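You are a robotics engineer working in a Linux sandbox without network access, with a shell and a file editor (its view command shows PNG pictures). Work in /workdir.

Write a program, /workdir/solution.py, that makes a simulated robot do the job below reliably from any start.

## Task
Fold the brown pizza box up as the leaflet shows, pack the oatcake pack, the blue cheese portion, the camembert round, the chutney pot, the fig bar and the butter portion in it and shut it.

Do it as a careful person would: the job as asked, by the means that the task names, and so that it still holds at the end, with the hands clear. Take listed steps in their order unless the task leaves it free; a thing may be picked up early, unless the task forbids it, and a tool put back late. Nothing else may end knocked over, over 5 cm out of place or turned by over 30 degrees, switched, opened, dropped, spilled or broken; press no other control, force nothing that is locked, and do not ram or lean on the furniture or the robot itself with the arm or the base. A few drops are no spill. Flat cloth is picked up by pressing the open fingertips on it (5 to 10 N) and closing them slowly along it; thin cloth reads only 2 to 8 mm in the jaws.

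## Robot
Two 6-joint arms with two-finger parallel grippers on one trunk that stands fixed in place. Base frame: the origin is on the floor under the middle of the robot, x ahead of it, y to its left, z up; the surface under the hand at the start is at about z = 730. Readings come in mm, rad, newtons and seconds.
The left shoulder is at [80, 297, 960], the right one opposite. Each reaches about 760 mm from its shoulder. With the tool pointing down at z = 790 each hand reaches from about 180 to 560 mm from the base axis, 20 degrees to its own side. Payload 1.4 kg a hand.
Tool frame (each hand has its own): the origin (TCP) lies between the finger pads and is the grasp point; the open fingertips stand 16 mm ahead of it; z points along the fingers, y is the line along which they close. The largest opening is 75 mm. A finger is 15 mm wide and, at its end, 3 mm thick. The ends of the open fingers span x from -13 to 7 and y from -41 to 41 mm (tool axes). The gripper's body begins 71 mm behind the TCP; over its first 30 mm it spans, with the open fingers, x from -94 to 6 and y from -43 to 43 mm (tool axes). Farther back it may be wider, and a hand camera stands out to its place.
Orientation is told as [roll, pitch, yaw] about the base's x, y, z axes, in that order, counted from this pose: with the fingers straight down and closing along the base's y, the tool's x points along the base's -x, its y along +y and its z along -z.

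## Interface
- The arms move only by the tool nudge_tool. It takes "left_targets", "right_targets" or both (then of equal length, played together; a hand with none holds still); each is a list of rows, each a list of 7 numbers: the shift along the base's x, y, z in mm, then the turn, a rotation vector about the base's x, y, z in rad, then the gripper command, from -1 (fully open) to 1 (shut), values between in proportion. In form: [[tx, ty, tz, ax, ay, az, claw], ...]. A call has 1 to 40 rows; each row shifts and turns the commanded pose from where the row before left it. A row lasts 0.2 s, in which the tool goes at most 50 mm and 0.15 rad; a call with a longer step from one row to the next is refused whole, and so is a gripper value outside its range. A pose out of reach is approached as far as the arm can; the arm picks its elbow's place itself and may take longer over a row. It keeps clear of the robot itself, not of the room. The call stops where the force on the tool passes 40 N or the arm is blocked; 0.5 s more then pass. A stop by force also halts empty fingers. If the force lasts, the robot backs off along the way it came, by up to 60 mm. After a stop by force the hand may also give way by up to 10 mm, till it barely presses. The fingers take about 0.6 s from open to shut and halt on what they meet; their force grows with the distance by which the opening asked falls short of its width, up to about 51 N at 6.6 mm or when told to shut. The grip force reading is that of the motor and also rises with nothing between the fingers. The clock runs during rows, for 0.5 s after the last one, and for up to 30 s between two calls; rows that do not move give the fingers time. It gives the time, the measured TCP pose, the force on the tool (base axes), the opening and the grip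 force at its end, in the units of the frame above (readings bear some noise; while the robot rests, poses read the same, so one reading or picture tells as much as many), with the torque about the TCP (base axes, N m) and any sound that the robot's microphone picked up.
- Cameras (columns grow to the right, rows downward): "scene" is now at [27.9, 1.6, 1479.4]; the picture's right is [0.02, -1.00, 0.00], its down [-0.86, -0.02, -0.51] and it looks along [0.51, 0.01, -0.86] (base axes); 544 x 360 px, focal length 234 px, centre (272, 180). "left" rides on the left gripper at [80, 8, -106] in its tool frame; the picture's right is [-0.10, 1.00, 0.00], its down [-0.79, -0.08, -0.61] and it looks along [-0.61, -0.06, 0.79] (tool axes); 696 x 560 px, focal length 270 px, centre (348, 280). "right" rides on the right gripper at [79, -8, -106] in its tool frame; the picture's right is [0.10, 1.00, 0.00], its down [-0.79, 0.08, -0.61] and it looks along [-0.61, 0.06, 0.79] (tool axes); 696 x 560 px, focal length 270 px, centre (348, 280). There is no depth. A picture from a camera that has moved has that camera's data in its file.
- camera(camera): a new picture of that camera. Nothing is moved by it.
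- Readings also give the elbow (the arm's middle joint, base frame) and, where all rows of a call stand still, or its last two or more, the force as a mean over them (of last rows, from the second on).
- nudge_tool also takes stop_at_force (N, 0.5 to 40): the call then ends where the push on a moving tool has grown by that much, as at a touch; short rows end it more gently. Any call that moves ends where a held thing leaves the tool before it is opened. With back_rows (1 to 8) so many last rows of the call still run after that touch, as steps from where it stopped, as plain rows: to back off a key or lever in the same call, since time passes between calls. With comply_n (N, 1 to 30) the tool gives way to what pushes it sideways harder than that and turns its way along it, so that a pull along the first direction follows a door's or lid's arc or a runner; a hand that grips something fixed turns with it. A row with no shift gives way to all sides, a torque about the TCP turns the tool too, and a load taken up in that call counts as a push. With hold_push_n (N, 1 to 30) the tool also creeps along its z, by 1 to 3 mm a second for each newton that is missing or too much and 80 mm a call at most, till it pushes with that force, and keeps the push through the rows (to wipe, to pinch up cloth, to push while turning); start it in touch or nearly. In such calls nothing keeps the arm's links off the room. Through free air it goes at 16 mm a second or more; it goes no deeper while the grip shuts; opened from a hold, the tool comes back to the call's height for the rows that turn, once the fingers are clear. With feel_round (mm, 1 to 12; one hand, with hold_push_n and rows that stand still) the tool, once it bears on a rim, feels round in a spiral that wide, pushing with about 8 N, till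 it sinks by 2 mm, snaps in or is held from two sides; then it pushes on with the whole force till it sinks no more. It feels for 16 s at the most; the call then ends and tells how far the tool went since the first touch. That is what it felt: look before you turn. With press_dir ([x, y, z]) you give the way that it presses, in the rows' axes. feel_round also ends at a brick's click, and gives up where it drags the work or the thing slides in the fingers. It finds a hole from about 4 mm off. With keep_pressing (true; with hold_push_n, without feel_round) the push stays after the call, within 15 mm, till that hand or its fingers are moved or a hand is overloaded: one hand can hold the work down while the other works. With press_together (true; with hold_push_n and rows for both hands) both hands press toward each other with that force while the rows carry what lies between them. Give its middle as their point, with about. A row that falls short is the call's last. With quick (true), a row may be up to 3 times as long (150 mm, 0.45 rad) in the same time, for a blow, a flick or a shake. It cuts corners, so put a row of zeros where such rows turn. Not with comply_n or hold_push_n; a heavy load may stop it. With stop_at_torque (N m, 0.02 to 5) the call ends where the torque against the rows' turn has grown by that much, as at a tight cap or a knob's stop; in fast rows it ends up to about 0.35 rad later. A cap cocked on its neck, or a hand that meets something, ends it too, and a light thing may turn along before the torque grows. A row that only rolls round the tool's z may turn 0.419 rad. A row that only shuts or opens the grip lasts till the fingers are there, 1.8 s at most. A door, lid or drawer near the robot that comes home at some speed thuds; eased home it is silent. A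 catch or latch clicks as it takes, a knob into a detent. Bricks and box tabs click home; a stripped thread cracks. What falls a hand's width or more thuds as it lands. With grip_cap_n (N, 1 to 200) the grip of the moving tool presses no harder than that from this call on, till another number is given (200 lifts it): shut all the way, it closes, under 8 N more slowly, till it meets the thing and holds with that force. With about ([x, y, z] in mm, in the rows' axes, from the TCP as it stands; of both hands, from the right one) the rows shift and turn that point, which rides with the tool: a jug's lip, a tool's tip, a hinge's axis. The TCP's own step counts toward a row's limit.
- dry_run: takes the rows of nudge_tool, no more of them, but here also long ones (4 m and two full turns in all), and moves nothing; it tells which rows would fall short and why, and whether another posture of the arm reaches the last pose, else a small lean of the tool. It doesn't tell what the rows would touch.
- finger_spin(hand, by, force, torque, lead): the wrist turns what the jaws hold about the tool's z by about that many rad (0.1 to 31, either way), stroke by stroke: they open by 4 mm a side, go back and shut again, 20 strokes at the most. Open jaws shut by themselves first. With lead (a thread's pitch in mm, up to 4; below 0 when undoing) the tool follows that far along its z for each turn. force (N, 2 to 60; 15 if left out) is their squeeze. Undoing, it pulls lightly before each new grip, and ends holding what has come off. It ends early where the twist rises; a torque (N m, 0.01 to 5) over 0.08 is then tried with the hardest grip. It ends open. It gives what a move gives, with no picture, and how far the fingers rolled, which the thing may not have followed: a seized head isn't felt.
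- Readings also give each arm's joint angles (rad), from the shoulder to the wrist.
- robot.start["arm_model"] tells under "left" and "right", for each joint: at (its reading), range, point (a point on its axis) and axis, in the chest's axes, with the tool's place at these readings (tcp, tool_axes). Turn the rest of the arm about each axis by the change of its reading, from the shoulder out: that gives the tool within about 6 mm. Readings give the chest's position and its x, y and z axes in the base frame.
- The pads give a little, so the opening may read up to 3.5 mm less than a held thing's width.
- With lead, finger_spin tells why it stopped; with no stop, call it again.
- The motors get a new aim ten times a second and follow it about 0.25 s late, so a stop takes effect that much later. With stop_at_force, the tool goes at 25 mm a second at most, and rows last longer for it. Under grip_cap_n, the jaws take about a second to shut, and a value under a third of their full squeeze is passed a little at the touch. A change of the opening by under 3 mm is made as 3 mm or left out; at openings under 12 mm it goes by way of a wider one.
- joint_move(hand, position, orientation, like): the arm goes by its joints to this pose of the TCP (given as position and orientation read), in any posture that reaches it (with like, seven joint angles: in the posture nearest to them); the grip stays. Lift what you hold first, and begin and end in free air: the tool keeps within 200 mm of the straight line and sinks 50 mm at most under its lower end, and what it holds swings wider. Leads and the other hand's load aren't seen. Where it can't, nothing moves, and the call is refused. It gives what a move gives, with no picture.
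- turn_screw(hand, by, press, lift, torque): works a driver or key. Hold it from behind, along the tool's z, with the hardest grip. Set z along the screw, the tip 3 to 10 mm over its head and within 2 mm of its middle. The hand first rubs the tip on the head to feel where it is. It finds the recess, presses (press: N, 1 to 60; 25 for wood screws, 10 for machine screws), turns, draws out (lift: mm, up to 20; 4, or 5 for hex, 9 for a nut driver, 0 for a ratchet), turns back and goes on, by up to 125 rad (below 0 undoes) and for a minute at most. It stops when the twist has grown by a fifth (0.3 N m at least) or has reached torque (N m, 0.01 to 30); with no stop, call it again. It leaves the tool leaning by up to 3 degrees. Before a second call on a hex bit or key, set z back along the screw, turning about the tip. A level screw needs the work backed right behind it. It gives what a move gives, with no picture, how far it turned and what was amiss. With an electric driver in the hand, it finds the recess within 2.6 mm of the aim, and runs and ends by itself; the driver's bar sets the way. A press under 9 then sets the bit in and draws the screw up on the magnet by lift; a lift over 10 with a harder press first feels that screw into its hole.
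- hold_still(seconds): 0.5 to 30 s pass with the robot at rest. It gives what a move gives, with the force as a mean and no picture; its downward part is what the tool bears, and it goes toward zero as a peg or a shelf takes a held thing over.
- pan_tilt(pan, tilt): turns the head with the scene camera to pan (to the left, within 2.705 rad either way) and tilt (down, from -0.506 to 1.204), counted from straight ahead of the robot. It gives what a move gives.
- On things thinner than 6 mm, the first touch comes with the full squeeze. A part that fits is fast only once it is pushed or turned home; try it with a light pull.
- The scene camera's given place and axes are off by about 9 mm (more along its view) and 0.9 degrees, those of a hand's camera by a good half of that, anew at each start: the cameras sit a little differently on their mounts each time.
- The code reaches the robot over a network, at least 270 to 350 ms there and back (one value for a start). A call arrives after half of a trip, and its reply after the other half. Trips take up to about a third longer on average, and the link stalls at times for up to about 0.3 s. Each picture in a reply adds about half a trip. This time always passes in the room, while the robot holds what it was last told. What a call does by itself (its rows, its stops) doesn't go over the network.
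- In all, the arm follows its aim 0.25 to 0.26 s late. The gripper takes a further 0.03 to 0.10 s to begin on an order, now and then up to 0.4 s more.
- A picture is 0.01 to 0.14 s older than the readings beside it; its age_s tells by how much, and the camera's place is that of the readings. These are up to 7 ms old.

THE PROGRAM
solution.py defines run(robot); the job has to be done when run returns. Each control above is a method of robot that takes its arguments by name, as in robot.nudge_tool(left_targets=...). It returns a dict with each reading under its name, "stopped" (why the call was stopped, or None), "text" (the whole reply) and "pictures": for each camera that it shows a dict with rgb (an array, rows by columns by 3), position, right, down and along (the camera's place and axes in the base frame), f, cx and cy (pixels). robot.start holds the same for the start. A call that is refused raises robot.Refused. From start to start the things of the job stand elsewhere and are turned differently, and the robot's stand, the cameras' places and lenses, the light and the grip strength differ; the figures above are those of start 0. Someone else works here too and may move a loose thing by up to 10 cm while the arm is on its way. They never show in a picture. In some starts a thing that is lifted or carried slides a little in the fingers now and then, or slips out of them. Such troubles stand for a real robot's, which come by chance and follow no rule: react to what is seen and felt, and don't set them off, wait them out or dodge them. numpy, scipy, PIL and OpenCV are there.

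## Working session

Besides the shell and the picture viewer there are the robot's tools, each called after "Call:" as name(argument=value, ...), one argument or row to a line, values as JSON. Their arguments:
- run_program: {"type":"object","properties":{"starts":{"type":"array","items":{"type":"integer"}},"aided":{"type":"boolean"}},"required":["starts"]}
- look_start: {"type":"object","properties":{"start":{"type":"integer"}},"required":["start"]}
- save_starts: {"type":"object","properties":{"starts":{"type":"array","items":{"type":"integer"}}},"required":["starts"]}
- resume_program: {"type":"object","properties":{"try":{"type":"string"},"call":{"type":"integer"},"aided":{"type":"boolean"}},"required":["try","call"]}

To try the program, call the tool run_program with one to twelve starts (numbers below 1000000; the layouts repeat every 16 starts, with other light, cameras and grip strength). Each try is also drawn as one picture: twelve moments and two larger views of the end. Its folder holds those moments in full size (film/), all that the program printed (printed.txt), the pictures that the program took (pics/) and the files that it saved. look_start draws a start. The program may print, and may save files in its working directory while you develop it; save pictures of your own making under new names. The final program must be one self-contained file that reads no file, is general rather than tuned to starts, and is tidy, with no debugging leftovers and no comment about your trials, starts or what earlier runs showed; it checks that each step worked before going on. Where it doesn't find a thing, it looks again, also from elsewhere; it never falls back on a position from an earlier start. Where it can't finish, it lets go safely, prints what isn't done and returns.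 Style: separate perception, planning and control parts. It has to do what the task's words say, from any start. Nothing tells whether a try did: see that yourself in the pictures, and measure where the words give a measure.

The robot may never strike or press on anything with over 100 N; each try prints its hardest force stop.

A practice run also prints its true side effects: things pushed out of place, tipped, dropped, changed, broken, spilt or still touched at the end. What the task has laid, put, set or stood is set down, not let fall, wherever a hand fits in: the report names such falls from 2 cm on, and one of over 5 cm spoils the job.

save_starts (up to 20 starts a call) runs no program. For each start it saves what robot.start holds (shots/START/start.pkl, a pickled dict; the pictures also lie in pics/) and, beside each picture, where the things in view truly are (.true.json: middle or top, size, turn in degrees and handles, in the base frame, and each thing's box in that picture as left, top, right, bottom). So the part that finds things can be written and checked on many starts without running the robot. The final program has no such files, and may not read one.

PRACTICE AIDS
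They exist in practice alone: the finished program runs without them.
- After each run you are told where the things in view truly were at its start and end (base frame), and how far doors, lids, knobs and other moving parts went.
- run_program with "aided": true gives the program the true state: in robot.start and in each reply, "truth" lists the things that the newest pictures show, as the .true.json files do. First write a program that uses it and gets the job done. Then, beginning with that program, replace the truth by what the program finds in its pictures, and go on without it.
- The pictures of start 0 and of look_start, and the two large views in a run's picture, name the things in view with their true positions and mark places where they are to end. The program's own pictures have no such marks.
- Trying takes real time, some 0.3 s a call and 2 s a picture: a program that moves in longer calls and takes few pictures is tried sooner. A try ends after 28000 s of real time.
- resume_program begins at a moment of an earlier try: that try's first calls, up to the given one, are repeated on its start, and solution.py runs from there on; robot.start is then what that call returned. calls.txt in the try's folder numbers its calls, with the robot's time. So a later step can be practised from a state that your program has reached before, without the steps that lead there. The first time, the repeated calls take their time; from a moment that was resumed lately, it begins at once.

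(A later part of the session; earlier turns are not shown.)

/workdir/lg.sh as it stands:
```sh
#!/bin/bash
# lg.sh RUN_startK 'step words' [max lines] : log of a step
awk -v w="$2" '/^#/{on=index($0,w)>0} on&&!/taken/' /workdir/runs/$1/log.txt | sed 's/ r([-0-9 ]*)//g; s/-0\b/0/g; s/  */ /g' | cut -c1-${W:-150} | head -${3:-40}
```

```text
truly, at the start (base frame, mm): brown pizza box middle [533.0, -262.0, 731.0], turned 170.0 degrees; oatcake pack middle [445.0, 153.0, 743.0], turned -100.0 degrees; brown pizza box inside top [533.0, -264.0, 733.0], turned 170.0 degrees; blue cheese portion middle [432.0, 78.0, 742.0], turned -100.0 degrees; camembert round middle [529.0, 138.0, 743.0], turned -100.0 degrees; chutney pot middle [516.0, 63.0, 743.0], turned -100.0 degrees; fig bar middle [613.0, 123.0, 742.0], turned -100.0 degrees; butter portion middle [599.0, 49.0, 742.0], turned -100.0 degrees; brown pizza box right side middle [416.0, -241.0, 731.0], turned to 0.0 degrees (shut 90.0, open 0.0); brown pizza box right front ear middle [439.0, -118.0, 731.0], turned to -0.0 degrees (shut 90.0, open 0.0); brown pizza box right back ear middle [394.0, -362.0, 731.0], turned to 0.0 degrees (shut 90.0, open 0.0); brown pizza box front wall middle [555.0, -141.0, 731.0], turned to -0.0 degrees (shut 90.0, open 0.0); brown pizza box wall top middle [560.0, -113.0, 731.0], turned to -0.0 degrees (shut 90.0, open 0.0); brown pizza box inner wall middle [565.0, -86.0, 731.0], turned to 0.0 degrees (shut 90.0, open 0.0); brown pizza box back wall middle [511.0, -384.0, 731.0], turned to -0.0 degrees (shut 90.0, open 0.0); brown pizza box right lid wing middle [382.0, -484.0, 731.0], turned to 0.0 degrees (shut 90.0, open 0.0)
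truly, at the end (base frame, mm): brown pizza box middle [473.0, -73.0, 731.0], turned 173.0 degrees; oatcake pack middle [420.0, -37.0, 742.0], turned -6.0 degrees; brown pizza box inside top [473.0, -75.0, 733.0], turned 173.0 degrees; blue cheese portion middle [520.0, -124.0, 741.0], turned 174.0 degrees; camembert round middle [465.0, -113.0, 742.0], turned -105.0 degrees; chutney pot middle [523.0, -45.0, 742.0], turned -151.0 degrees; fig bar middle [417.0, -109.0, 741.0], turned 174.0 degrees; butter portion middle [473.0, -43.0, 741.0], turned 173.0 degrees; steel tray middle [523.0, 105.0, 736.0], turned -99.0 degrees; brown pizza box right front ear middle [421.0, 31.0, 756.0], turned to 89.6 degrees (shut 90.0, open 0.0); brown pizza box wall top middle [485.0, 22.0, 781.0], turned to 84.0 degrees (shut 90.0, open 0.0); brown pizza box right lid wing middle [371.0, -149.0, 861.0], turned to 86.2 degrees (shut 90.0, open 0.0); brown pizza box lid middle [459.0, -180.0, 862.0], turned to 50.7 degrees (shut 90.0, open 0.0); brown pizza box front wall middle [486.0, 26.0, 756.0], turned to 89.4 degrees (shut 90.0, open 0.0); brown pizza box inner wall middle [485.0, 19.0, 757.0], turned to 95.1 degrees (shut 90.0, open 0.0)
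truly, parts that move: brown pizza box right side turns from 90 (shut) to 0 (open) degrees: 0 at the start, 0 to 139.2 on the way, 89.7 at the end; brown pizza box right front ear turns from 90 (shut) to 0 (open) degrees: -0 at the start, -6.8 to 150.9 on the way, 89.6 at the end; brown pizza box right back ear turns from 90 (shut) to 0 (open) degrees: 0 at the start, -6.8 to 150.4 on the way, 87 at the end; brown pizza box front wall turns from 90 (shut) to 0 (open) degrees: -0 at the start, -1.4 to 90.6 on the way, 89.4 at the end; brown pizza box wall top turns from 90 (shut) to 0 (open) degrees: -0 at the start, -0.2 to 98.5 on the way, 84 at the end; brown pizza box inner wall turns from 90 (shut) to 0 (open) degrees: 0 at the start, -0.3 to 111.6 on the way, 95.1 at the end; brown pizza box back wall turns from 90 (shut) to 0 (open) degrees: -0 at the start, -1.5 to 90.6 on the way, 52.3 at the end; brown pizza box right lid wing turns from 90 (shut) to 0 (open) degrees: 0 at the start, 0 to 152.3 on the way, 86.2 at the end
Not done: shut the lid

start 103: the program ran to its end; ended at 1134 s after 426 calls; force stops 2, the hardest at 40 N; side effects: none; picture: runs/062_start103/film.png
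truly, at the start (base frame, mm): brown pizza box middle [512.0, -208.0, 731.0], turned 167.0 degrees; oatcake pack middle [430.0, 197.0, 743.0], turned -99.0 degrees; brown pizza box inside top [511.0, -209.0, 733.0], turned 167.0 degrees; blue cheese portion middle [418.0, 122.0, 742.0], turned -99.0 degrees; camembert round middle [514.0, 183.0, 743.0], turned -99.0 degrees; chutney pot middle [502.0, 109.0, 743.0], turned -99.0 degrees; fig bar middle [598.0, 170.0, 742.0], turned -99.0 degrees; butter portion middle [586.0, 95.0, 742.0], turned -99.0 degrees; steel tray middle [508.0, 146.0, 736.0], turned -99.0 degrees; brown pizza box right side middle [396.0, -181.0, 731.0], turned to 0.0 degrees (shut 90.0, open 0.0); brown pizza box right front ear middle [424.0, -59.0, 731.0], turned to -0.0 degrees (shut 90.0, open 0.0); brown pizza box right back ear middle [369.0, -301.0, 731.0], turned to 0.0 degrees (shut 90.0, open 0.0); brown pizza box front wall middle [540.0, -87.0, 731.0], turned to -0.0 degrees (shut 90.0, open 0.0); brown pizza box wall top middle [546.0, -60.0, 731.0], turned to -0.0 degrees (shut 90.0, open 0.0); brown pizza box inner wall middle [552.0, -33.0, 731.0], turned to 0.0 degrees (shut 90.0, open 0.0); brown pizza box back wall middle [484.0, -328.0, 731.0], turned to -0.0 degrees (shut 90.0, open 0.0)
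truly, at the end (base frame, mm): brown pizza box middle [479.0, -30.0, 731.0], turned 174.0 degrees; oatcake pack middle [428.0, 2.0, 742.0], turned -5.0 degrees; brown pizza box inside top [478.0, -31.0, 733.0], turned 174.0 degrees; blue cheese portion middle [527.0, -83.0, 741.0], turned 176.0 degrees; camembert round middle [531.0, -3.0, 742.0], turned -124.0 degrees; chutney pot middle [474.0, -79.0, 742.0], turned -125.0 degrees; fig bar middle [425.0, -71.0, 741.0], turned 179.0 degrees; butter portion middle [481.0, -7.0, 741.0], turned 176.0 degrees; steel tray middle [510.0, 151.0, 736.0], turned -98.0 degrees; brown pizza box right front ear middle [424.0, 72.0, 756.0], turned to 89.6 degrees (shut 90.0, open 0.0); brown pizza box wall top middle [489.0, 66.0, 781.0], turned to 85.8 degrees (shut 90.0, open 0.0); brown pizza box front wall middle [489.0, 69.0, 756.0], turned to 89.4 degrees (shut 90.0, open 0.0); brown pizza box inner wall middle [488.0, 62.0, 757.0], turned to 93.3 degrees (shut 90.0, open 0.0); brown pizza box right side middle [385.0, -20.0, 756.0], turned to 89.4 degrees (shut 90.0, open 0.0)
truly, parts that move: brown pizza box right side turns from 90 (shut) to 0 (open) degrees: 0 at the start, 0 to 137.4 on the way, 89.4 at the end; brown pizza box right front ear turns from 90 (shut) to 0 (open) degrees: -0 at the start, -4.2 to 150.6 on the way, 89.6 at the end; brown pizza box right back ear turns from 90 (shut) to 0 (open) degrees: 0 at the start, -4.3 to 149.8 on the way, 86.7 at the end; brown pizza box front wall turns from 90 (shut) to 0 (open) degrees: -0 at the start, -2.2 to 90.6 on the way, 89.4 at the end; brown pizza box wall top turns from 90 (shut) to 0 (open) degrees: -0 at the start, -0.5 to 98.5 on the way, 85.8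 at the end; brown pizza box inner wall turns from 90 (shut) to 0 (open) degrees: 0 at the start, 0 to 110.8 on the way, 93.3 at the end; brown pizza box back wall turns from 90 (shut) to 0 (open) degrees: -0 at the start, -1.7 to 90.6 on the way, 52.1 at the end; brown pizza box right lid wing turns from 90 (shut) to 0 (open) degrees: 0 at the start, 0 to 147.7 on the way, 85 at the end
Not done: shut the lid

start 104: the program ran to its end; ended at 1106 s after 395 calls; force stops 0; side effects: none; picture: runs/062_start104/film.png
truly, at the start (base frame, mm): brown pizza box middle [470.0, -182.0, 731.0], turned 172.0 degrees; oatcake pack middle [525.0, 261.0, 743.0], turned 144.0 degrees; brown pizza box inside top [469.0, -184.0, 733.0], turned 172.0 degrees; blue cheese portion middle [464.0, 305.0, 742.0], turned 144.0 degrees; camembert round middle [476.0, 192.0, 743.0], turned 144.0 degrees; chutney pot middle [414.0, 236.0, 743.0], turned 144.0 degrees; fig bar middle [426.0, 123.0, 742.0], turned 144.0 degrees; butter portion middle [365.0, 167.0, 742.0], turned 144.0 degrees; steel tray middle [445.0, 214.0, 736.0], turned 144.0 degrees; brown pizza box right front ear middle [368.0, -43.0, 731.0], turned to -0.0 degrees (shut 90.0, open 0.0); brown pizza box right side middle [352.0, -166.0, 731.0], turned to 0.0 degrees (shut 90.0, open 0.0); brown pizza box front wall middle [486.0, -59.0, 731.0], turned to -0.0 degrees (shut 90.0, open 0.0); brown pizza box wall top middle [489.0, -32.0, 731.0], turned to -0.0 degrees (shut 90.0, open 0.0); brown pizza box inner wall middle [493.0, -4.0, 731.0], turned to 0.0 degrees (shut 90.0, open 0.0); brown pizza box right back ear middle [336.0, -289.0, 731.0], turned to 0.0 degrees (shut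 90.0, open 0.0); brown pizza box back wall middle [453.0, -305.0, 731.0], turned to -0.0 degrees (shut 90.0, open 0.0)
truly, at the end (base frame, mm): brown pizza box middle [437.0, -34.0, 731.0], turned 176.0 degrees; oatcake pack middle [380.0, -68.0, 742.0], turned 174.0 degrees; brown pizza box inside top [437.0, -36.0, 733.0], turned 176.0 degrees; blue cheese portion middle [386.0, 7.0, 741.0], turned 176.0 degrees; camembert round middle [429.0, -71.0, 742.0], turned 108.0 degrees; chutney pot middle [487.0, -1.0, 742.0], turned 112.0 degrees; fig bar middle [438.0, 1.0, 741.0], turned 176.0 degrees; butter portion middle [488.0, -85.0, 741.0], turned 170.0 degrees; steel tray middle [446.0, 224.0, 736.0], turned 144.0 degrees; brown pizza box wall top middle [444.0, 62.0, 781.0], turned to 84.2 degrees (shut 90.0, open 0.0); brown pizza box front wall middle [444.0, 65.0, 756.0], turned to 89.4 degrees (shut 90.0, open 0.0); brown pizza box inner wall middle [443.0, 58.0, 757.0], turned to 94.9 degrees (shut 90.0, open 0.0); brown pizza box right side middle [343.0, -27.0, 756.0], turned to 88.9 degrees (shut 90.0, open 0.0)
truly, parts that move: brown pizza box right front ear turns from 90 (shut) to 0 (open) degrees: -0 at the start, -5.8 to 150.4 on the way, 89.6 at the end; brown pizza box right side turns from 90 (shut) to 0 (open) degrees: 0 at the start, 0 to 138.5 on the way, 88.9 at the end; brown pizza box front wall turns from 90 (shut) to 0 (open) degrees: -0 at the start, -1.2 to 90.6 on the way, 89.4 at the end; brown pizza box wall top turns from 90 (shut) to 0 (open) degrees: -0 at the start, -0 to 97.9 on the way, 84.2 at the end; brown pizza box inner wall turns from 90 (shut) to 0 (open) degrees: 0 at the start, 0 to 110.7 on the way, 94.9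 at the end; brown pizza box right back ear turns from 90 (shut) to 0 (open) degrees: 0 at the start, -6 to 148.9 on the way, 86.5 at the end; brown pizza box back wall turns from 90 (shut) to 0 (open) degrees: -0 at the start, -1.2 to 90.6 on the way, 53.2 at the end; brown pizza box right lid wing turns from 90 (shut) to 0 (open) degrees: 0 at the start, 0 to 153.1 on the way, 85.2 at the end
The box is folded, packed and shut.

start 105: the program ran to its end; ended at 1119 s after 410 calls; force stops 0; side effects: none; picture: runs/062_start105/film.png
truly, at the start (base frame, mm): brown pizza box middle [461.0, -306.0, 731.0], turned 179.0 degrees; oatcake pack middle [402.0, 14.0, 743.0], turned -9.0 degrees; brown pizza box inside top [461.0, -308.0, 733.0], turned 179.0 degrees; blue cheese portion middle [477.0, 2.0, 742.0], turned -9.0 degrees; camembert round middle [415.0, 98.0, 743.0], turned -9.0 degrees; chutney pot middle [491.0, 86.0, 743.0], turned -9.0 degrees; fig bar middle [429.0, 182.0, 742.0], turned -9.0 degrees; butter portion middle [504.0, 170.0, 742.0], turned -9.0 degrees; brown pizza box right front ear middle [346.0, -178.0, 731.0], turned to -0.0 degrees (shut 90.0, open 0.0); brown pizza box right side middle [342.0, -303.0, 731.0], turned to 0.0 degrees (shut 90.0, open 0.0); brown pizza box front wall middle [464.0, -182.0, 731.0], turned to -0.0 degrees (shut 90.0, open 0.0); brown pizza box wall top middle [465.0, -155.0, 731.0], turned to -0.0 degrees (shut 90.0, open 0.0); brown pizza box inner wall middle [465.0, -127.0, 731.0], turned to 0.0 degrees (shut 90.0, open 0.0); brown pizza box right back ear middle [339.0, -426.0, 731.0], turned to 0.0 degrees (shut 90.0, open 0.0); brown pizza box back wall middle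 [458.0, -430.0, 731.0], turned to -0.0 degrees (shut 90.0, open 0.0); brown pizza box left front ear middle [582.0, -184.0, 731.0], turned to -0.0 degrees (shut 90.0, open 0.0)
truly, at the end (base frame, mm): brown pizza box middle [454.0, -117.0, 731.0], turned 175.0 degrees; oatcake pack middle [501.0, -165.0, 742.0], turned -4.0 degrees; brown pizza box inside top [454.0, -119.0, 733.0], turned 175.0 degrees; blue cheese portion middle [445.0, -163.0, 741.0], turned -4.0 degrees; camembert round middle [396.0, -158.0, 742.0], turned -47.0 degrees; chutney pot middle [504.0, -89.0, 742.0], turned -63.0 degrees; fig bar middle [405.0, -82.0, 741.0], turned -9.0 degrees; butter portion middle [454.0, -80.0, 741.0], turned -4.0 degrees; steel tray middle [458.0, 122.0, 736.0], turned -8.0 degrees; brown pizza box right lid wing middle [356.0, -197.0, 861.0], turned to 85.1 degrees (shut 90.0, open 0.0); brown pizza box lid middle [445.0, -225.0, 862.0], turned to 51.2 degrees (shut 90.0, open 0.0); brown pizza box right back ear middle [379.0, -208.0, 756.0], turned to 86.7 degrees (shut 90.0, open 0.0); brown pizza box lid flap middle [448.0, -186.0, 963.0], turned to 49.4 degrees (shut 90.0, open 0.0); brown pizza box back wall middle [444.0, -231.0, 751.0], turned to 51.8 degrees (shut 90.0, open 0.0); brown pizza box right front ear middle [399.0, -16.0, 756.0], turned to 89.6 degrees (shut 90.0, open 0.0); brown pizza box left lid wing middle [537.0, -214.0, 861.0], turned to 85.5 degrees (shut 90.0, open 0.0)
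truly, parts that move: brown pizza box right front ear turns from 90 (shut) to 0 (open) degrees: -0 at the start, -5.6 to 151 on the way, 89.6 at the end; brown pizza box right side turns from 90 (shut) to 0 (open) degrees: 0 at the start, 0 to 138.3 on the way, 89.4 at the end; brown pizza box front wall turns from 90 (shut) to 0 (open) degrees: -0 at the start, -2.3 to 90.7 on the way, 89.4 at the end; brown pizza box wall top turns from 90 (shut) to 0 (open) degrees: -0 at the start, -0.1 to 98.2 on the way, 83.9 at the end; brown pizza box inner wall turns from 90 (shut) to 0 (open) degrees: 0 at the start, 0 to 112 on the way, 95.3 at the end; brown pizza box right back ear turns from 90 (shut) to 0 (open) degrees: 0 at the start, -5.8 to 150.3 on the way, 86.7 at the end; brown pizza box back wall turns from 90 (shut) to 0 (open) degrees: -0 at the start, -1.5 to 90.6 on the way, 51.8 at the end; brown pizza box left front ear turns from 90 (shut) to 0 (open) degrees: -0 at the start, -26.9 to 147.4 on the way, 89.6 at the end
Not done: shut the lid

start 106: the program ran to its end; ended at 1183 s after 425 calls; force stops 0; side effects: none; picture: runs/062_start106/film.png
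truly, at the start (base frame, mm): brown pizza box middle [396.0, -283.0, 731.0], turned -178.0 degrees; oatcake pack middle [331.0, 125.0, 743.0], turned -109.0 degrees; brown pizza box inside top [396.0, -285.0, 733.0], turned -178.0 degrees; blue cheese portion middle [306.0, 53.0, 742.0], turned -109.0 degrees; camembert round middle [411.0, 98.0, 743.0], turned -109.0 degrees; chutney pot middle [387.0, 26.0, 743.0], turned -109.0 degrees; fig bar middle [492.0, 71.0, 742.0], turned -109.0 degrees; butter portion middle [467.0, -1.0, 742.0], turned -109.0 degrees; brown pizza box right front ear middle [272.0, -164.0, 731.0], turned to -0.0 degrees (shut 90.0, open 0.0); brown pizza box right side middle [278.0, -289.0, 731.0], turned to 0.0 degrees (shut 90.0, open 0.0); brown pizza box front wall middle [391.0, -160.0, 731.0], turned to -0.0 degrees (shut 90.0, open 0.0); brown pizza box wall top middle [390.0, -132.0, 731.0], turned to -0.0 degrees (shut 90.0, open 0.0); brown pizza box inner wall middle [388.0, -105.0, 731.0], turned to 0.0 degrees (shut 90.0, open 0.0); brown pizza box right back ear middle [283.0, -412.0, 731.0], turned to 0.0 degrees (shut 90.0, open 0.0); brown pizza box left front ear middle [509.0, -153.0, 731.0], turned to -0.0 degrees (shut 90.0, open 0.0); brown pizza box back wall middle [402.0, -407.0, 731.0], turned to -0.0 degrees (shut 90.0, open 0.0)
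truly, at the end (base frame, mm): brown pizza box middle [445.0, -130.0, 731.0], turned 171.0 degrees; oatcake pack middle [434.0, -177.0, 742.0], turned 172.0 degrees; brown pizza box inside top [445.0, -132.0, 733.0], turned 171.0 degrees; blue cheese portion middle [386.0, -172.0, 741.0], turned 172.0 degrees; camembert round middle [448.0, -99.0, 742.0], turned -133.0 degrees; chutney pot middle [496.0, -112.0, 742.0], turned -143.0 degrees; fig bar middle [399.0, -88.0, 741.0], turned 171.0 degrees; butter portion middle [485.0, -187.0, 741.0], turned 172.0 degrees; brown pizza box lid middle [427.0, -239.0, 862.0], turned to 50.6 degrees (shut 90.0, open 0.0); brown pizza box right lid wing middle [338.0, -205.0, 861.0], turned to 78.4 degrees (shut 90.0, open 0.0); steel tray middle [402.0, 72.0, 736.0], turned -105.0 degrees; brown pizza box lid flap middle [433.0, -205.0, 968.0], turned to 34.2 degrees (shut 90.0, open 0.0); brown pizza box back wall middle [426.0, -243.0, 751.0], turned to 51.3 degrees (shut 90.0, open 0.0); brown pizza box right back ear middle [363.0, -215.0, 757.0], turned to 86.2 degrees (shut 90.0, open 0.0); brown pizza box left lid wing middle [519.0, -234.0, 861.0], turned to 89.7 degrees (shut 90.0, open 0.0); brown pizza box left back ear middle [495.0, -237.0, 756.0], turned to 86.6 degrees (shut 90.0, open 0.0)
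truly, parts that move: brown pizza box right front ear turns from 90 (shut) to 0 (open) degrees: -0 at the start, -1.4 to 150.8 on the way, 89.9 at the end; brown pizza box right side turns from 90 (shut) to 0 (open) degrees: 0 at the start, 0 to 135.3 on the way, 88.8 at the end; brown pizza box front wall turns from 90 (shut) to 0 (open) degrees: -0 at the start, -2.3 to 90.7 on the way, 89.5 at the end; brown pizza box wall top turns from 90 (shut) to 0 (open) degrees: -0 at the start, -0.1 to 97.6 on the way, 83.7 at the end; brown pizza box inner wall turns from 90 (shut) to 0 (open) degrees: 0 at the start, 0 to 111.5 on the way, 95.4 at the end; brown pizza box right back ear turns from 90 (shut) to 0 (open) degrees: 0 at the start, -1.4 to 150.3 on the way, 86.2 at the end; brown pizza box left front ear turns from 90 (shut) to 0 (open) degrees: -0 at the start, -26.6 to 146.9 on the way, 89.6 at the end; brown pizza box back wall turns from 90 (shut) to 0 (open) degrees: -0 at the start, -1.8 to 90.6 on the way, 51.3 at the end
Not done: shut the lid

start 109: the program ran to its end; ended at 1358 s after 507 calls; force stops 0; side effects: graze tray was pushed out of place; camembert round was let fall 4 cm into its place; picture: runs/062_start109/film.png
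truly, at the start (base frame, mm): brown pizza box middle [414.0, -173.0, 731.0], turned -178.0 degrees; oatcake pack middle [392.0, 196.0, 743.0], turned -91.0 degrees; brown pizza box inside top [414.0, -175.0, 733.0], turned -178.0 degrees; blue cheese portion middle [391.0, 120.0, 742.0], turned -91.0 degrees; camembert round middle [477.0, 195.0, 743.0], turned -91.0 degrees; chutney pot middle [476.0, 119.0, 743.0], turned -91.0 degrees; fig bar middle [562.0, 193.0, 742.0], turned -91.0 degrees; butter portion middle [561.0, 117.0, 742.0], turned -91.0 degrees; brown pizza box right front ear middle [291.0, -52.0, 731.0], turned to -0.0 degrees (shut 90.0, open 0.0); brown pizza box right side middle [296.0, -177.0, 731.0], turned to -0.0 degrees (shut 90.0, open 0.0); brown pizza box front wall middle [410.0, -49.0, 731.0], turned to -0.0 degrees (shut 90.0, open 0.0); brown pizza box wall top middle [409.0, -22.0, 731.0], turned to -0.0 degrees (shut 90.0, open 0.0); brown pizza box inner wall middle [408.0, 6.0, 731.0], turned to 0.0 degrees (shut 90.0, open 0.0); brown pizza box right back ear middle [300.0, -300.0, 731.0], turned to 0.0 degrees (shut 90.0, open 0.0); brown pizza box back wall middle [418.0, -297.0, 731.0], turned to -0.0 degrees (shut 90.0, open 0.0); brown pizza box left front ear middle [528.0, -44.0, 731.0], turned to -0.0 degrees (shut 90.0, open 0.0)
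truly, at the end (base frame, mm): brown pizza box middle [624.0, 187.0, 747.0], turned 164.0 degrees; oatcake pack middle [470.0, 74.0, 739.0], turned 169.0 degrees; brown pizza box inside top [624.0, 185.0, 748.0], turned 164.0 degrees; blue cheese portion middle [656.0, 131.0, 755.0], turned 164.0 degrees; camembert round middle [512.0, 260.0, 743.0], turned -96.0 degrees; chutney pot middle [639.0, 132.0, 772.0], turned -123.0 degrees; fig bar middle [520.0, 80.0, 751.0], turned 150.0 degrees; butter portion middle [600.0, 153.0, 755.0], turned 164.0 degrees; steel tray middle [496.0, 223.0, 736.0], turned -103.0 degrees; brown pizza box right side middle [533.0, 212.0, 772.0], turned to 89.7 degrees (shut 90.0, open 0.0); brown pizza box wall top middle [650.0, 276.0, 801.0], turned to 85.4 degrees (shut 90.0, open 0.0); brown pizza box right back ear middle [532.0, 109.0, 767.0], turned to 82.4 degrees (shut 90.0, open 0.0); brown pizza box inner wall middle [650.0, 274.0, 777.0], turned to 93.8 degrees (shut 90.0, open 0.0)
truly, parts that move: brown pizza box right front ear turns from 90 (shut) to 0 (open) degrees: -0 at the start, -5.8 to 150.6 on the way, 89.6 at the end; brown pizza box right side turns from 90 (shut) to 0 (open) degrees: -0 at the start, -0 to 138.4 on the way, 89.7 at the end; brown pizza box front wall turns from 90 (shut) to 0 (open) degrees: -0 at the start, -2.1 to 90.6 on the way, 89.4 at the end; brown pizza box wall top turns from 90 (shut) to 0 (open) degrees: -0 at the start, -0.1 to 97.8 on the way, 85.4 at the end; brown pizza box inner wall turns from 90 (shut) to 0 (open) degrees: 0 at the start, 0 to 112.1 on the way, 93.8 at the end; brown pizza box right back ear turns from 90 (shut) to 0 (open) degrees: 0 at the start,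 -6 to 150.3 on the way, 82.4 at the end; brown pizza box back wall turns from 90 (shut) to 0 (open) degrees: -0 at the start, -1.4 to 30.4 on the way, -0.7 at the end; brown pizza box left front ear turns from 90 (shut) to 0 (open) degrees: -0 at the start, -27.8 to 144.8 on the way, 89.6 at the end
Not done: pack the foods; shut the lid
```

```bash
cd /workdir; for s in 96 99 100 102 104 105; do echo "=== $s"; W=135 ./lg.sh 062_start$s "shut" 25 | grep -v "^ >"; done
```

```text
=== 96
# shut the lid n=376 t=1014 cpu=30
 377 1018s L(-5 96 71) e(0 1 -7) f(0 0 0) w46 g0 | [425 -92 0]
 378 look71 l ok 0.78/70 (421 -93 0) err(-4 -1 0) | [425 -92 0]
 379 1022s L(-5 96 27) e(0 1 1) f(0 0 -2) w9 g51 | [425 -93 0 t1]
 380 1024s L(-5 95 27) e(0 0 1) f(0 0 -12) w9 g52 | [425 -93 0 t1]
 381 1031s R(-13 -102 189) e(-3 1 -1) f(2 2 -1) w0 g39 | lid=10 [425 -93 0 t1]
 382 1034s L(-5 96 27) e(0 1 1) f(0 1 -12) w9 g51 R(-15 -27 150) e(-5 4 -1) f(1 1 -2) w0 g40 | lid=36 [425 -92 0 t1]
 383 1038s L(-2 128 61) e(-2 3 -6) f(1 -1 3) w0 g40 | rim=85 lid=32 [426 -83 0]
 384 1039s L(-3 125 67) e(-3 0 0) f(1 0 1) w0 g39 | [426 -83 0]
 385 1040s L(-2 125 67) e(-2 0 0) f(0 0 0) w0 g39 | [426 -83 0]
 386 1042s R(-15 -22 127) e(-5 2 3) f(2 4 -8) w0 g39 | lid=41 [426 -83 0]
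 387 1044s R(-10 -18 117) e(0 10 21) f(5 5 -16) w0 g40 | NW=78 [430 -73 -2]
 388 1046s R(-10 -18 115) e(0 22 39) f(7 7 -26) w0 g39 | [430 -73 -2]
 389 1048s R(-9 -19 111) e(1 31 45) f(8 10 -33) w0 g39 | [430 -73 -2]
 390 1050s L(-3 70 75) e(-3 -7 8) f(1 -2 -1) w0 g39 | [430 -73 -2]
 391 1052s L(0 126 61) e(0 1 -6) f(-1 1 1) w0 g40 R(-10 -18 110) e(0 31 46) f(8 10 -37) w0 g40 | [431 -72 -2]
 392 1054s R(-1 -8 108) e(9 37 53) f(10 10 -39) w0 g40 | [439 -60 -1]
 393 1056s R(-4 -50 72) e(6 -1 6) f(-1 2 -10) w0 g39 | back=90 NBE=90 [439 -60 -1]
 394 1058s L(-4 64 79) e(-4 -13 12) f(1 -2 0) w0 g39 | [439 -60 -1]
 395 1060s L(0 125 62) e(0 0 -5) f(-1 1 1) w0 g40 R(-9 -56 62) e(1 -7 -2) f(0 4 -16) w0 g40 | [439 -59 -1]
 396 1062s R(-8 -56 61) e(2 -10 7) f(3 7 -24) w0 g39 | [439 -59 -1]
 397 1063s R(-10 -55 59) e(0 -14 4) f(3 9 -29) w0 g39 | [439 -59 -1]
 398 1069s | [439 -57 -1]
=== 99
# shut the lid n=381 t=1014 cpu=29
 382 1018s L(-3 96 73) e(2 1 -5) f(0 0 -1) w46 g0 | [424 -86 -1]
 383 look71 l ok 0.82/85 (420 -87 -1) err(-4 -1 0) rim+7 | [424 -86 -1]
 384 1023s L(-2 96 26) e(3 1 0) f(0 0 -3) w9 g54 | [424 -86 -1]
 385 1024s L(-2 95 26) e(3 0 0) f(0 0 -13) w9 g53 | [424 -86 -1]
 386 1032s R(-14 -102 190) e(-4 1 0) f(2 1 0) w0 g40 | lid=15 [424 -86 -1 t1]
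 EXTRA 387 the left forearm leant on something, up to 7 N 
 387 1035s L(0 98 26) e(5 3 0) f(-1 1 -14) w9 g53 R(-15 -32 160) e(-5 -1 9) f(4 8 -9) w0 g39 | lid=29 flap=62 [425 -81 -2]
 EXTRA 388 the left forearm leant on something, up to 6 N 
 388 1039s L(-1 128 62) e(-1 3 -5) f(1 -1 3) w0 g41 | lid=33 flap=66 [426 -80 -3]
 389 1040s L(0 125 67) e(0 0 0) f(0 0 1) w0 g41 | [426 -80 -3]
 390 1042s R(-14 -21 121) e(-4 3 -3) f(0 0 -2) w0 g38 | lid=46 [426 -80 -3]
 391 1044s R(-14 -30 91) e(-4 -2 -6) f(1 1 -4) w0 g39 | lid=57 [426 -80 -3]
 392 1045s R(-17 -45 69) e(-7 -5 -8) f(0 0 -5) w0 g40 | back=89 lid=72 NBE=90 [426 -80 -3]
 393 1047s R(-19 -49 57) e(-9 1 -9) f(-1 0 -8) w0 g39 | lid=83 flap=61 [425 -81 -3]
 394 1049s L(-3 71 72) e(-3 -6 5) f(1 -2 0) w0 g41 | back=87 lid=88 flap=45 [425 -81 -3]
 395 1052s L(1 127 62) e(1 2 -5) f(0 0 0) w0 g41 R(-20 -50 56) e(-10 -1 -9) f(-1 1 -12) w0 g39 | back=90 [425 -81 -3]
 396 1054s R(-19 -48 55) e(-9 -2 1) f(2 4 -18) w0 g39 | lid=86 flap=41 NBE=92 [425 -81 -3]
 397 1056s R(-18 -50 56) e(-8 0 -10) f(-2 -1 -3) w0 g39 | [425 -81 -3]
 398 1058s L(-5 68 78) e(-5 -9 11) f(1 -3 -1) w0 g41 | [425 -81 -3]
 399 1060s L(-2 126 60) e(-2 1 -7) f(-1 2 1) w0 g41 R(-21 -49 55) e(-11 0 -9) f(-1 1 -11) w0 g39 | [425 -81 -3]
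 400 1062s R(-19 -47 55) e(-9 -2 0) f(2 4 -18) w0 g40 | flap=39 [425 -81 -3]
 401 1064s R(-19 -49 56) e(-9 0 -10) f(-1 -1 -2) w0 g39 | flap=41 [425 -81 -3]
=== 100
# shut the lid n=422 t=1123 cpu=32
 423 1127s L(-8 98 68) e(-3 3 -10) f(1 0 2) w45 g0 | [451 -90 -1]
 424 look75 l ok 0.71/65 (450 -89 -1) err(-1 1 0) | [451 -90 -1]
 425 1132s L(-5 95 27) e(0 0 1) f(0 0 -2) w9 g50 | [451 -89 -1]
 426 1133s L(-5 94 27) e(0 -1 1) f(0 0 -12) w9 g50 | [451 -89 -1 t1]
 427 1134s | [451 -89 -1 t1]
 428 1142s R(-12 -101 190) e(-2 2 -1) f(0 0 0) w0 g39 | lid=6 [451 -89 -1 t1]
 429 1145s L(-5 95 27) e(0 0 1) f(0 1 -12) w9 g50 R(-13 -28 149) e(-3 3 -3) f(0 1 -2) w0 g39 | lid=34 [451 -89 -1 t1]
 430 1149s L(-1 130 60) e(-1 5 -7) f(1 -1 2) w0 g39 | lid=31 [452 -78 -1]
 431 1150s L(0 126 67) e(0 1 0) f(0 -1 1) w0 g38 | [452 -78 -1]
 432 1152s R(-14 -26 120) e(-4 -2 -4) f(1 2 -4) w0 g38 | lid=41 [452 -78 -1]
 433 1154s R(-15 -33 89) e(-5 -5 -7) f(1 2 -5) w0 g39 | back=90 lid=54 [452 -78 -1]
 434 1156s R(-17 -45 66) e(-7 -6 -10) f(0 0 -5) w0 g38 | lid=69 NBE=90 [452 -78 -1]
 435 1158s R(-19 -49 59) e(-9 1 -8) f(0 1 -11) w0 g38 | lid=78 flap=78 [452 -79 -2]
 436 1160s L(4 96 69) e(4 19 2) f(2 -14 -4) w0 g39 | back=86 lid=82 flap=75 [456 -83 -4]
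 437 1162s L(0 126 63) e(0 1 -4) f(-1 1 1) w0 g39 R(-16 -53 55) e(-6 -4 -10) f(-1 2 -12) w0 g38 | back=90 lid=85 flap=53 [457 -84 -4]
 438 1164s R(-15 -51 54) e(-5 -6 -1) f(2 5 -19) w0 g39 | flap=46 [457 -84 -4]
 439 1166s R(-16 -52 55) e(-6 -2 -11) f(-2 0 -4) w0 g38 | [457 -84 -4]
 440 1168s L(-6 63 77) e(-6 -14 10) f(1 -1 0) w0 g39 | [457 -84 -4]
 441 1170s L(0 126 60) e(0 1 -7) f(-1 1 1) w0 g39 R(-17 -52 54) e(-7 -3 -10) f(-1 2 -12) w0 g39 | [457 -84 -5]
 442 1172s R(-16 -51 53) e(-6 -6 -1) f(1 4 -18) w0 g39 | [457 -84 -5]
 443 1174s R(-16 -52 55) e(-6 -2 -11) f(-2 -1 -2) w0 g39 | [457 -84 -5]
=== 102
# shut the lid n=365 t=972 cpu=33
 366 976s L(-3 93 84) e(2 -2 6) f(0 0 -1) w45 g0 | [458 -148 -1]
 367 look73 l ok 0.81/95 (456 -148 -1) err(-2 0 0) inner-4 | [458 -148 -1]
 368 980s L(-7 96 28) e(-2 1 2) f(0 0 -1) w9 g56 | [458 -148 -1]
 369 982s L(-7 94 29) e(-2 -1 3) f(0 0 -11) w9 g56 | [458 -148 -1 t1]
 370 989s R(-13 -102 187) e(-3 1 -3) f(1 1 0) w0 g38 | lid=6 [458 -148 -1 t1]
 371 992s L(-7 95 29) e(-2 0 3) f(0 1 -11) w9 g56 R(-15 -27 151) e(-5 4 -1) f(0 1 -1) w0 g38 | lid=36 [458 -148 -1 t1]
 372 996s L(0 128 64) e(0 3 -3) f(1 0 3) w0 g43 | lid=34 [458 -142 -2]
 373 997s L(0 125 68) e(0 0 1) f(0 1 1) w0 g43 | [458 -142 -2]
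 374 999s R(-15 -23 121) e(-5 1 -2) f(1 1 -3) w0 g38 | lid=45 [458 -142 -2]
 375 1001s R(-16 -31 90) e(-6 -3 -6) f(1 1 -4) w0 g38 | lid=58 [458 -142 -2]
 376 1002s R(-17 -44 68) e(-7 -5 -9) f(0 0 -5) w0 g38 | back=90 lid=72 NBE=90 [458 -142 -2]
 377 1004s R(-18 -48 62) e(-8 2 -4) f(0 2 -11) w0 g39 | lid=77 [458 -142 -2]
 378 1006s L(8 91 78) e(8 14 11) f(1 -11 -4) w0 g42 | back=86 lid=82 flap=78 [459 -144 -3]
 379 1009s L(-1 127 59) e(-1 2 -8) f(-1 1 1) w0 g43 R(-18 -48 56) e(-8 1 -8) f(-1 1 -12) w0 g39 | back=90 lid=85 flap=53 [460 -144 -3]
 380 1010s R(-17 -47 55) e(-7 -2 0) f(2 4 -19) w0 g38 | flap=42 [460 -144 -3]
 381 1012s R(-18 -47 53) e(-8 -6 -1) f(2 6 -25) w0 g38 | flap=36 [460 -144 -3]
 382 1018s | lid=87 flap=30 [460 -144 -3]
 383 1021s L(-1 169 109) e(-1 -1 -1) f(0 1 0) w60 g0 R(-10 -91 144) e(0 0 -1) f(-1 -1 4) w0 g38 | lid=55 flap=54 [460 -143 -3]
# shut the lid n=384 t=1021 cpu=33
 385 1025s R(-181 -416 199) e(-3 0 -1) f(0 0 1) w0 g38 | [460 -143 -3]
 386 1028s L(-8 92 81) e(-3 -3 3) f(0 1 0) w45 g0 | [460 -143 -3]
=== 104
# shut the lid n=344 t=969 cpu=29
 345 973s L(-4 100 70) e(1 5 -8) f(0 0 2) w46 g0 | [425 -93 -2]
 346 look66 l ok 0.65/32 (423 -91 -2) err(-2 2 0) | [425 -93 -2]
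 347 978s L(-2 97 27) e(3 2 1) f(0 0 -3) w9 g58 | [426 -91 -2 t1]
 348 980s L(-1 95 28) e(4 0 2) f(0 0 -13) w9 g59 | [426 -91 -2 t1]
 349 987s R(-12 -103 190) e(-2 0 0) f(1 2 -1) w0 g40 | lid=14 [426 -91 -2 t1]
 EXTRA 350 the left forearm leant on something, up to 4 N 
 350 990s L(-1 96 27) e(4 1 1) f(-1 1 -13) w9 g58 R(-13 -28 152) e(-3 3 0) f(1 1 -2) w0 g40 | lid=35 [425 -90 -2 t1]
 351 994s L(0 128 64) e(0 3 -3) f(1 -1 2) w0 g44 | lid=32 [426 -83 -2]
 352 995s L(-2 126 66) e(-2 1 -1) f(0 -1 0) w0 g44 | [426 -83 -2]
 353 997s R(-14 -24 121) e(-4 0 -3) f(1 2 -4) w0 g39 | lid=44 [426 -83 -2]
 354 999s R(-15 -31 91) e(-5 -3 -6) f(1 1 -5) w0 g39 | back=90 lid=57 [426 -83 -2]
 355 1001s R(-17 -46 69) e(-7 -7 -8) f(0 1 -7) w0 g39 | lid=72 NBE=90 [426 -83 -2]
 356 1003s R(-21 -50 58) e(-11 -1 -8) f(0 1 -9) w0 g40 | lid=83 flap=62 [423 -86 -2]
 357 1005s L(-2 71 74) e(-2 -6 7) f(1 -2 0) w0 g44 | [423 -86 -2]
 358 1008s L(1 128 62) e(1 3 -5) f(0 -1 0) w0 g44 R(-21 -50 57) e(-11 -1 -8) f(0 2 -14) w0 g39 | lid=85 flap=50 [423 -86 -2]
 359 1009s R(-20 -49 55) e(-10 -3 1) f(3 5 -21) w0 g39 | flap=39 [423 -86 -2]
 360 1011s R(-20 -51 57) e(-10 -1 -9) f(-1 -1 -2) w0 g39 | flap=42 [423 -86 -2]
 361 1013s L(-4 66 78) e(-4 -11 11) f(1 -2 0) w0 g44 | [423 -86 -3]
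 362 1016s L(0 128 60) e(0 3 -7) f(-1 0 0) w0 g44 R(-21 -50 56) e(-11 -1 -8) f(-1 1 -11) w0 g39 | [423 -86 -3]
 363 1018s R(-20 -49 55) e(-10 -3 1) f(2 5 -20) w0 g40 | flap=38 [423 -86 -3]
 364 1020s R(-20 -50 57) e(-10 -1 -9) f(-2 -1 -2) w0 g40 | [423 -86 -3]
 365 1022s L(-5 60 82) e(-5 -17 15) f(1 -2 0) w0 g44 | [423 -86 -3]
=== 105
# shut the lid n=368 t=1001 cpu=33
 369 1005s L(-5 99 77) e(0 4 -1) f(1 -1 -3) w45 g0 | [431 -198 -2]
 370 look67 l ok 0.82/93 (426 -198 -2) err(-5 0 0) rim+6 flap+7 | [431 -198 -2]
 371 1010s L(-3 97 29) e(2 2 3) f(-1 0 0) w9 g57 | [432 -195 -1 t1]
 372 1012s L(-3 94 30) e(2 -1 4) f(-1 0 -10) w9 g57 | [432 -195 -1 t2]
 373 1019s R(-13 -102 188) e(-3 1 -2) f(1 1 0) w0 g44 | lid=8 [431 -194 -1 t1]
 374 1022s L(-3 96 29) e(2 1 3) f(-1 1 -10) w9 g57 R(-15 -27 151) e(-5 4 -1) f(1 1 -2) w0 g44 | lid=34 [431 -194 -1 t1]
 375 1027s L(0 126 66) e(0 1 -1) f(0 1 2) w0 g39 | [432 -188 -2]
 376 1028s R(-16 -23 121) e(-6 1 -2) f(1 2 -4) w0 g43 | lid=44 [432 -188 -2]
 377 1030s R(-17 -28 92) e(-7 -1 -5) f(1 0 -3) w0 g44 | lid=57 NW=88 [432 -188 -2]
 378 1032s R(-18 -42 71) e(-8 -2 -6) f(1 0 -5) w0 g44 | back=90 lid=70 NBE=90 [432 -188 -2]
 379 1034s R(-19 -45 63) e(-9 4 -3) f(0 2 -12) w0 g44 | lid=77 [432 -188 -2]
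 380 1036s L(12 91 79) e(12 14 12) f(1 -12 -5) w0 g39 | back=86 lid=82 flap=76 [433 -189 -3]
 381 1038s L(-1 127 58) e(-1 2 -9) f(-1 1 0) w0 g39 R(-19 -45 57) e(-9 4 -7) f(0 1 -12) w0 g44 | back=90 lid=85 flap=51 [433 -190 -3]
 382 1040s R(-18 -45 56) e(-8 0 1) f(3 4 -21) w0 g43 | flap=35 [433 -190 -3]
 383 1042s R(-18 -45 56) e(-8 -4 1) f(2 6 -25) w0 g44 | lid=87 flap=30 [433 -190 -3]
 384 1048s | flap=22 [433 -189 -3]
 385 1051s L(0 169 110) e(0 -1 0) f(0 1 0) w60 g0 R(-8 -91 143) e(2 0 -1) f(-2 -1 4) w0 g44 | lid=55 flap=46 NW=86 [435 -188 -2]
# shut the lid n=386 t=1051 cpu=33
 387 1055s R(-149 -366 199) e(-4 2 -1) f(0 0 2) w0 g44 | [435 -188 -2]
 388 1058s L(-5 93 78) e(0 -2 0) f(0 0 -1) w45 g0 | [435 -188 -2]
 389 look69 l ok 0.88/79 (430 -189 -2) err(-5 -1 0) rim+5 | [435 -188 -2]
```

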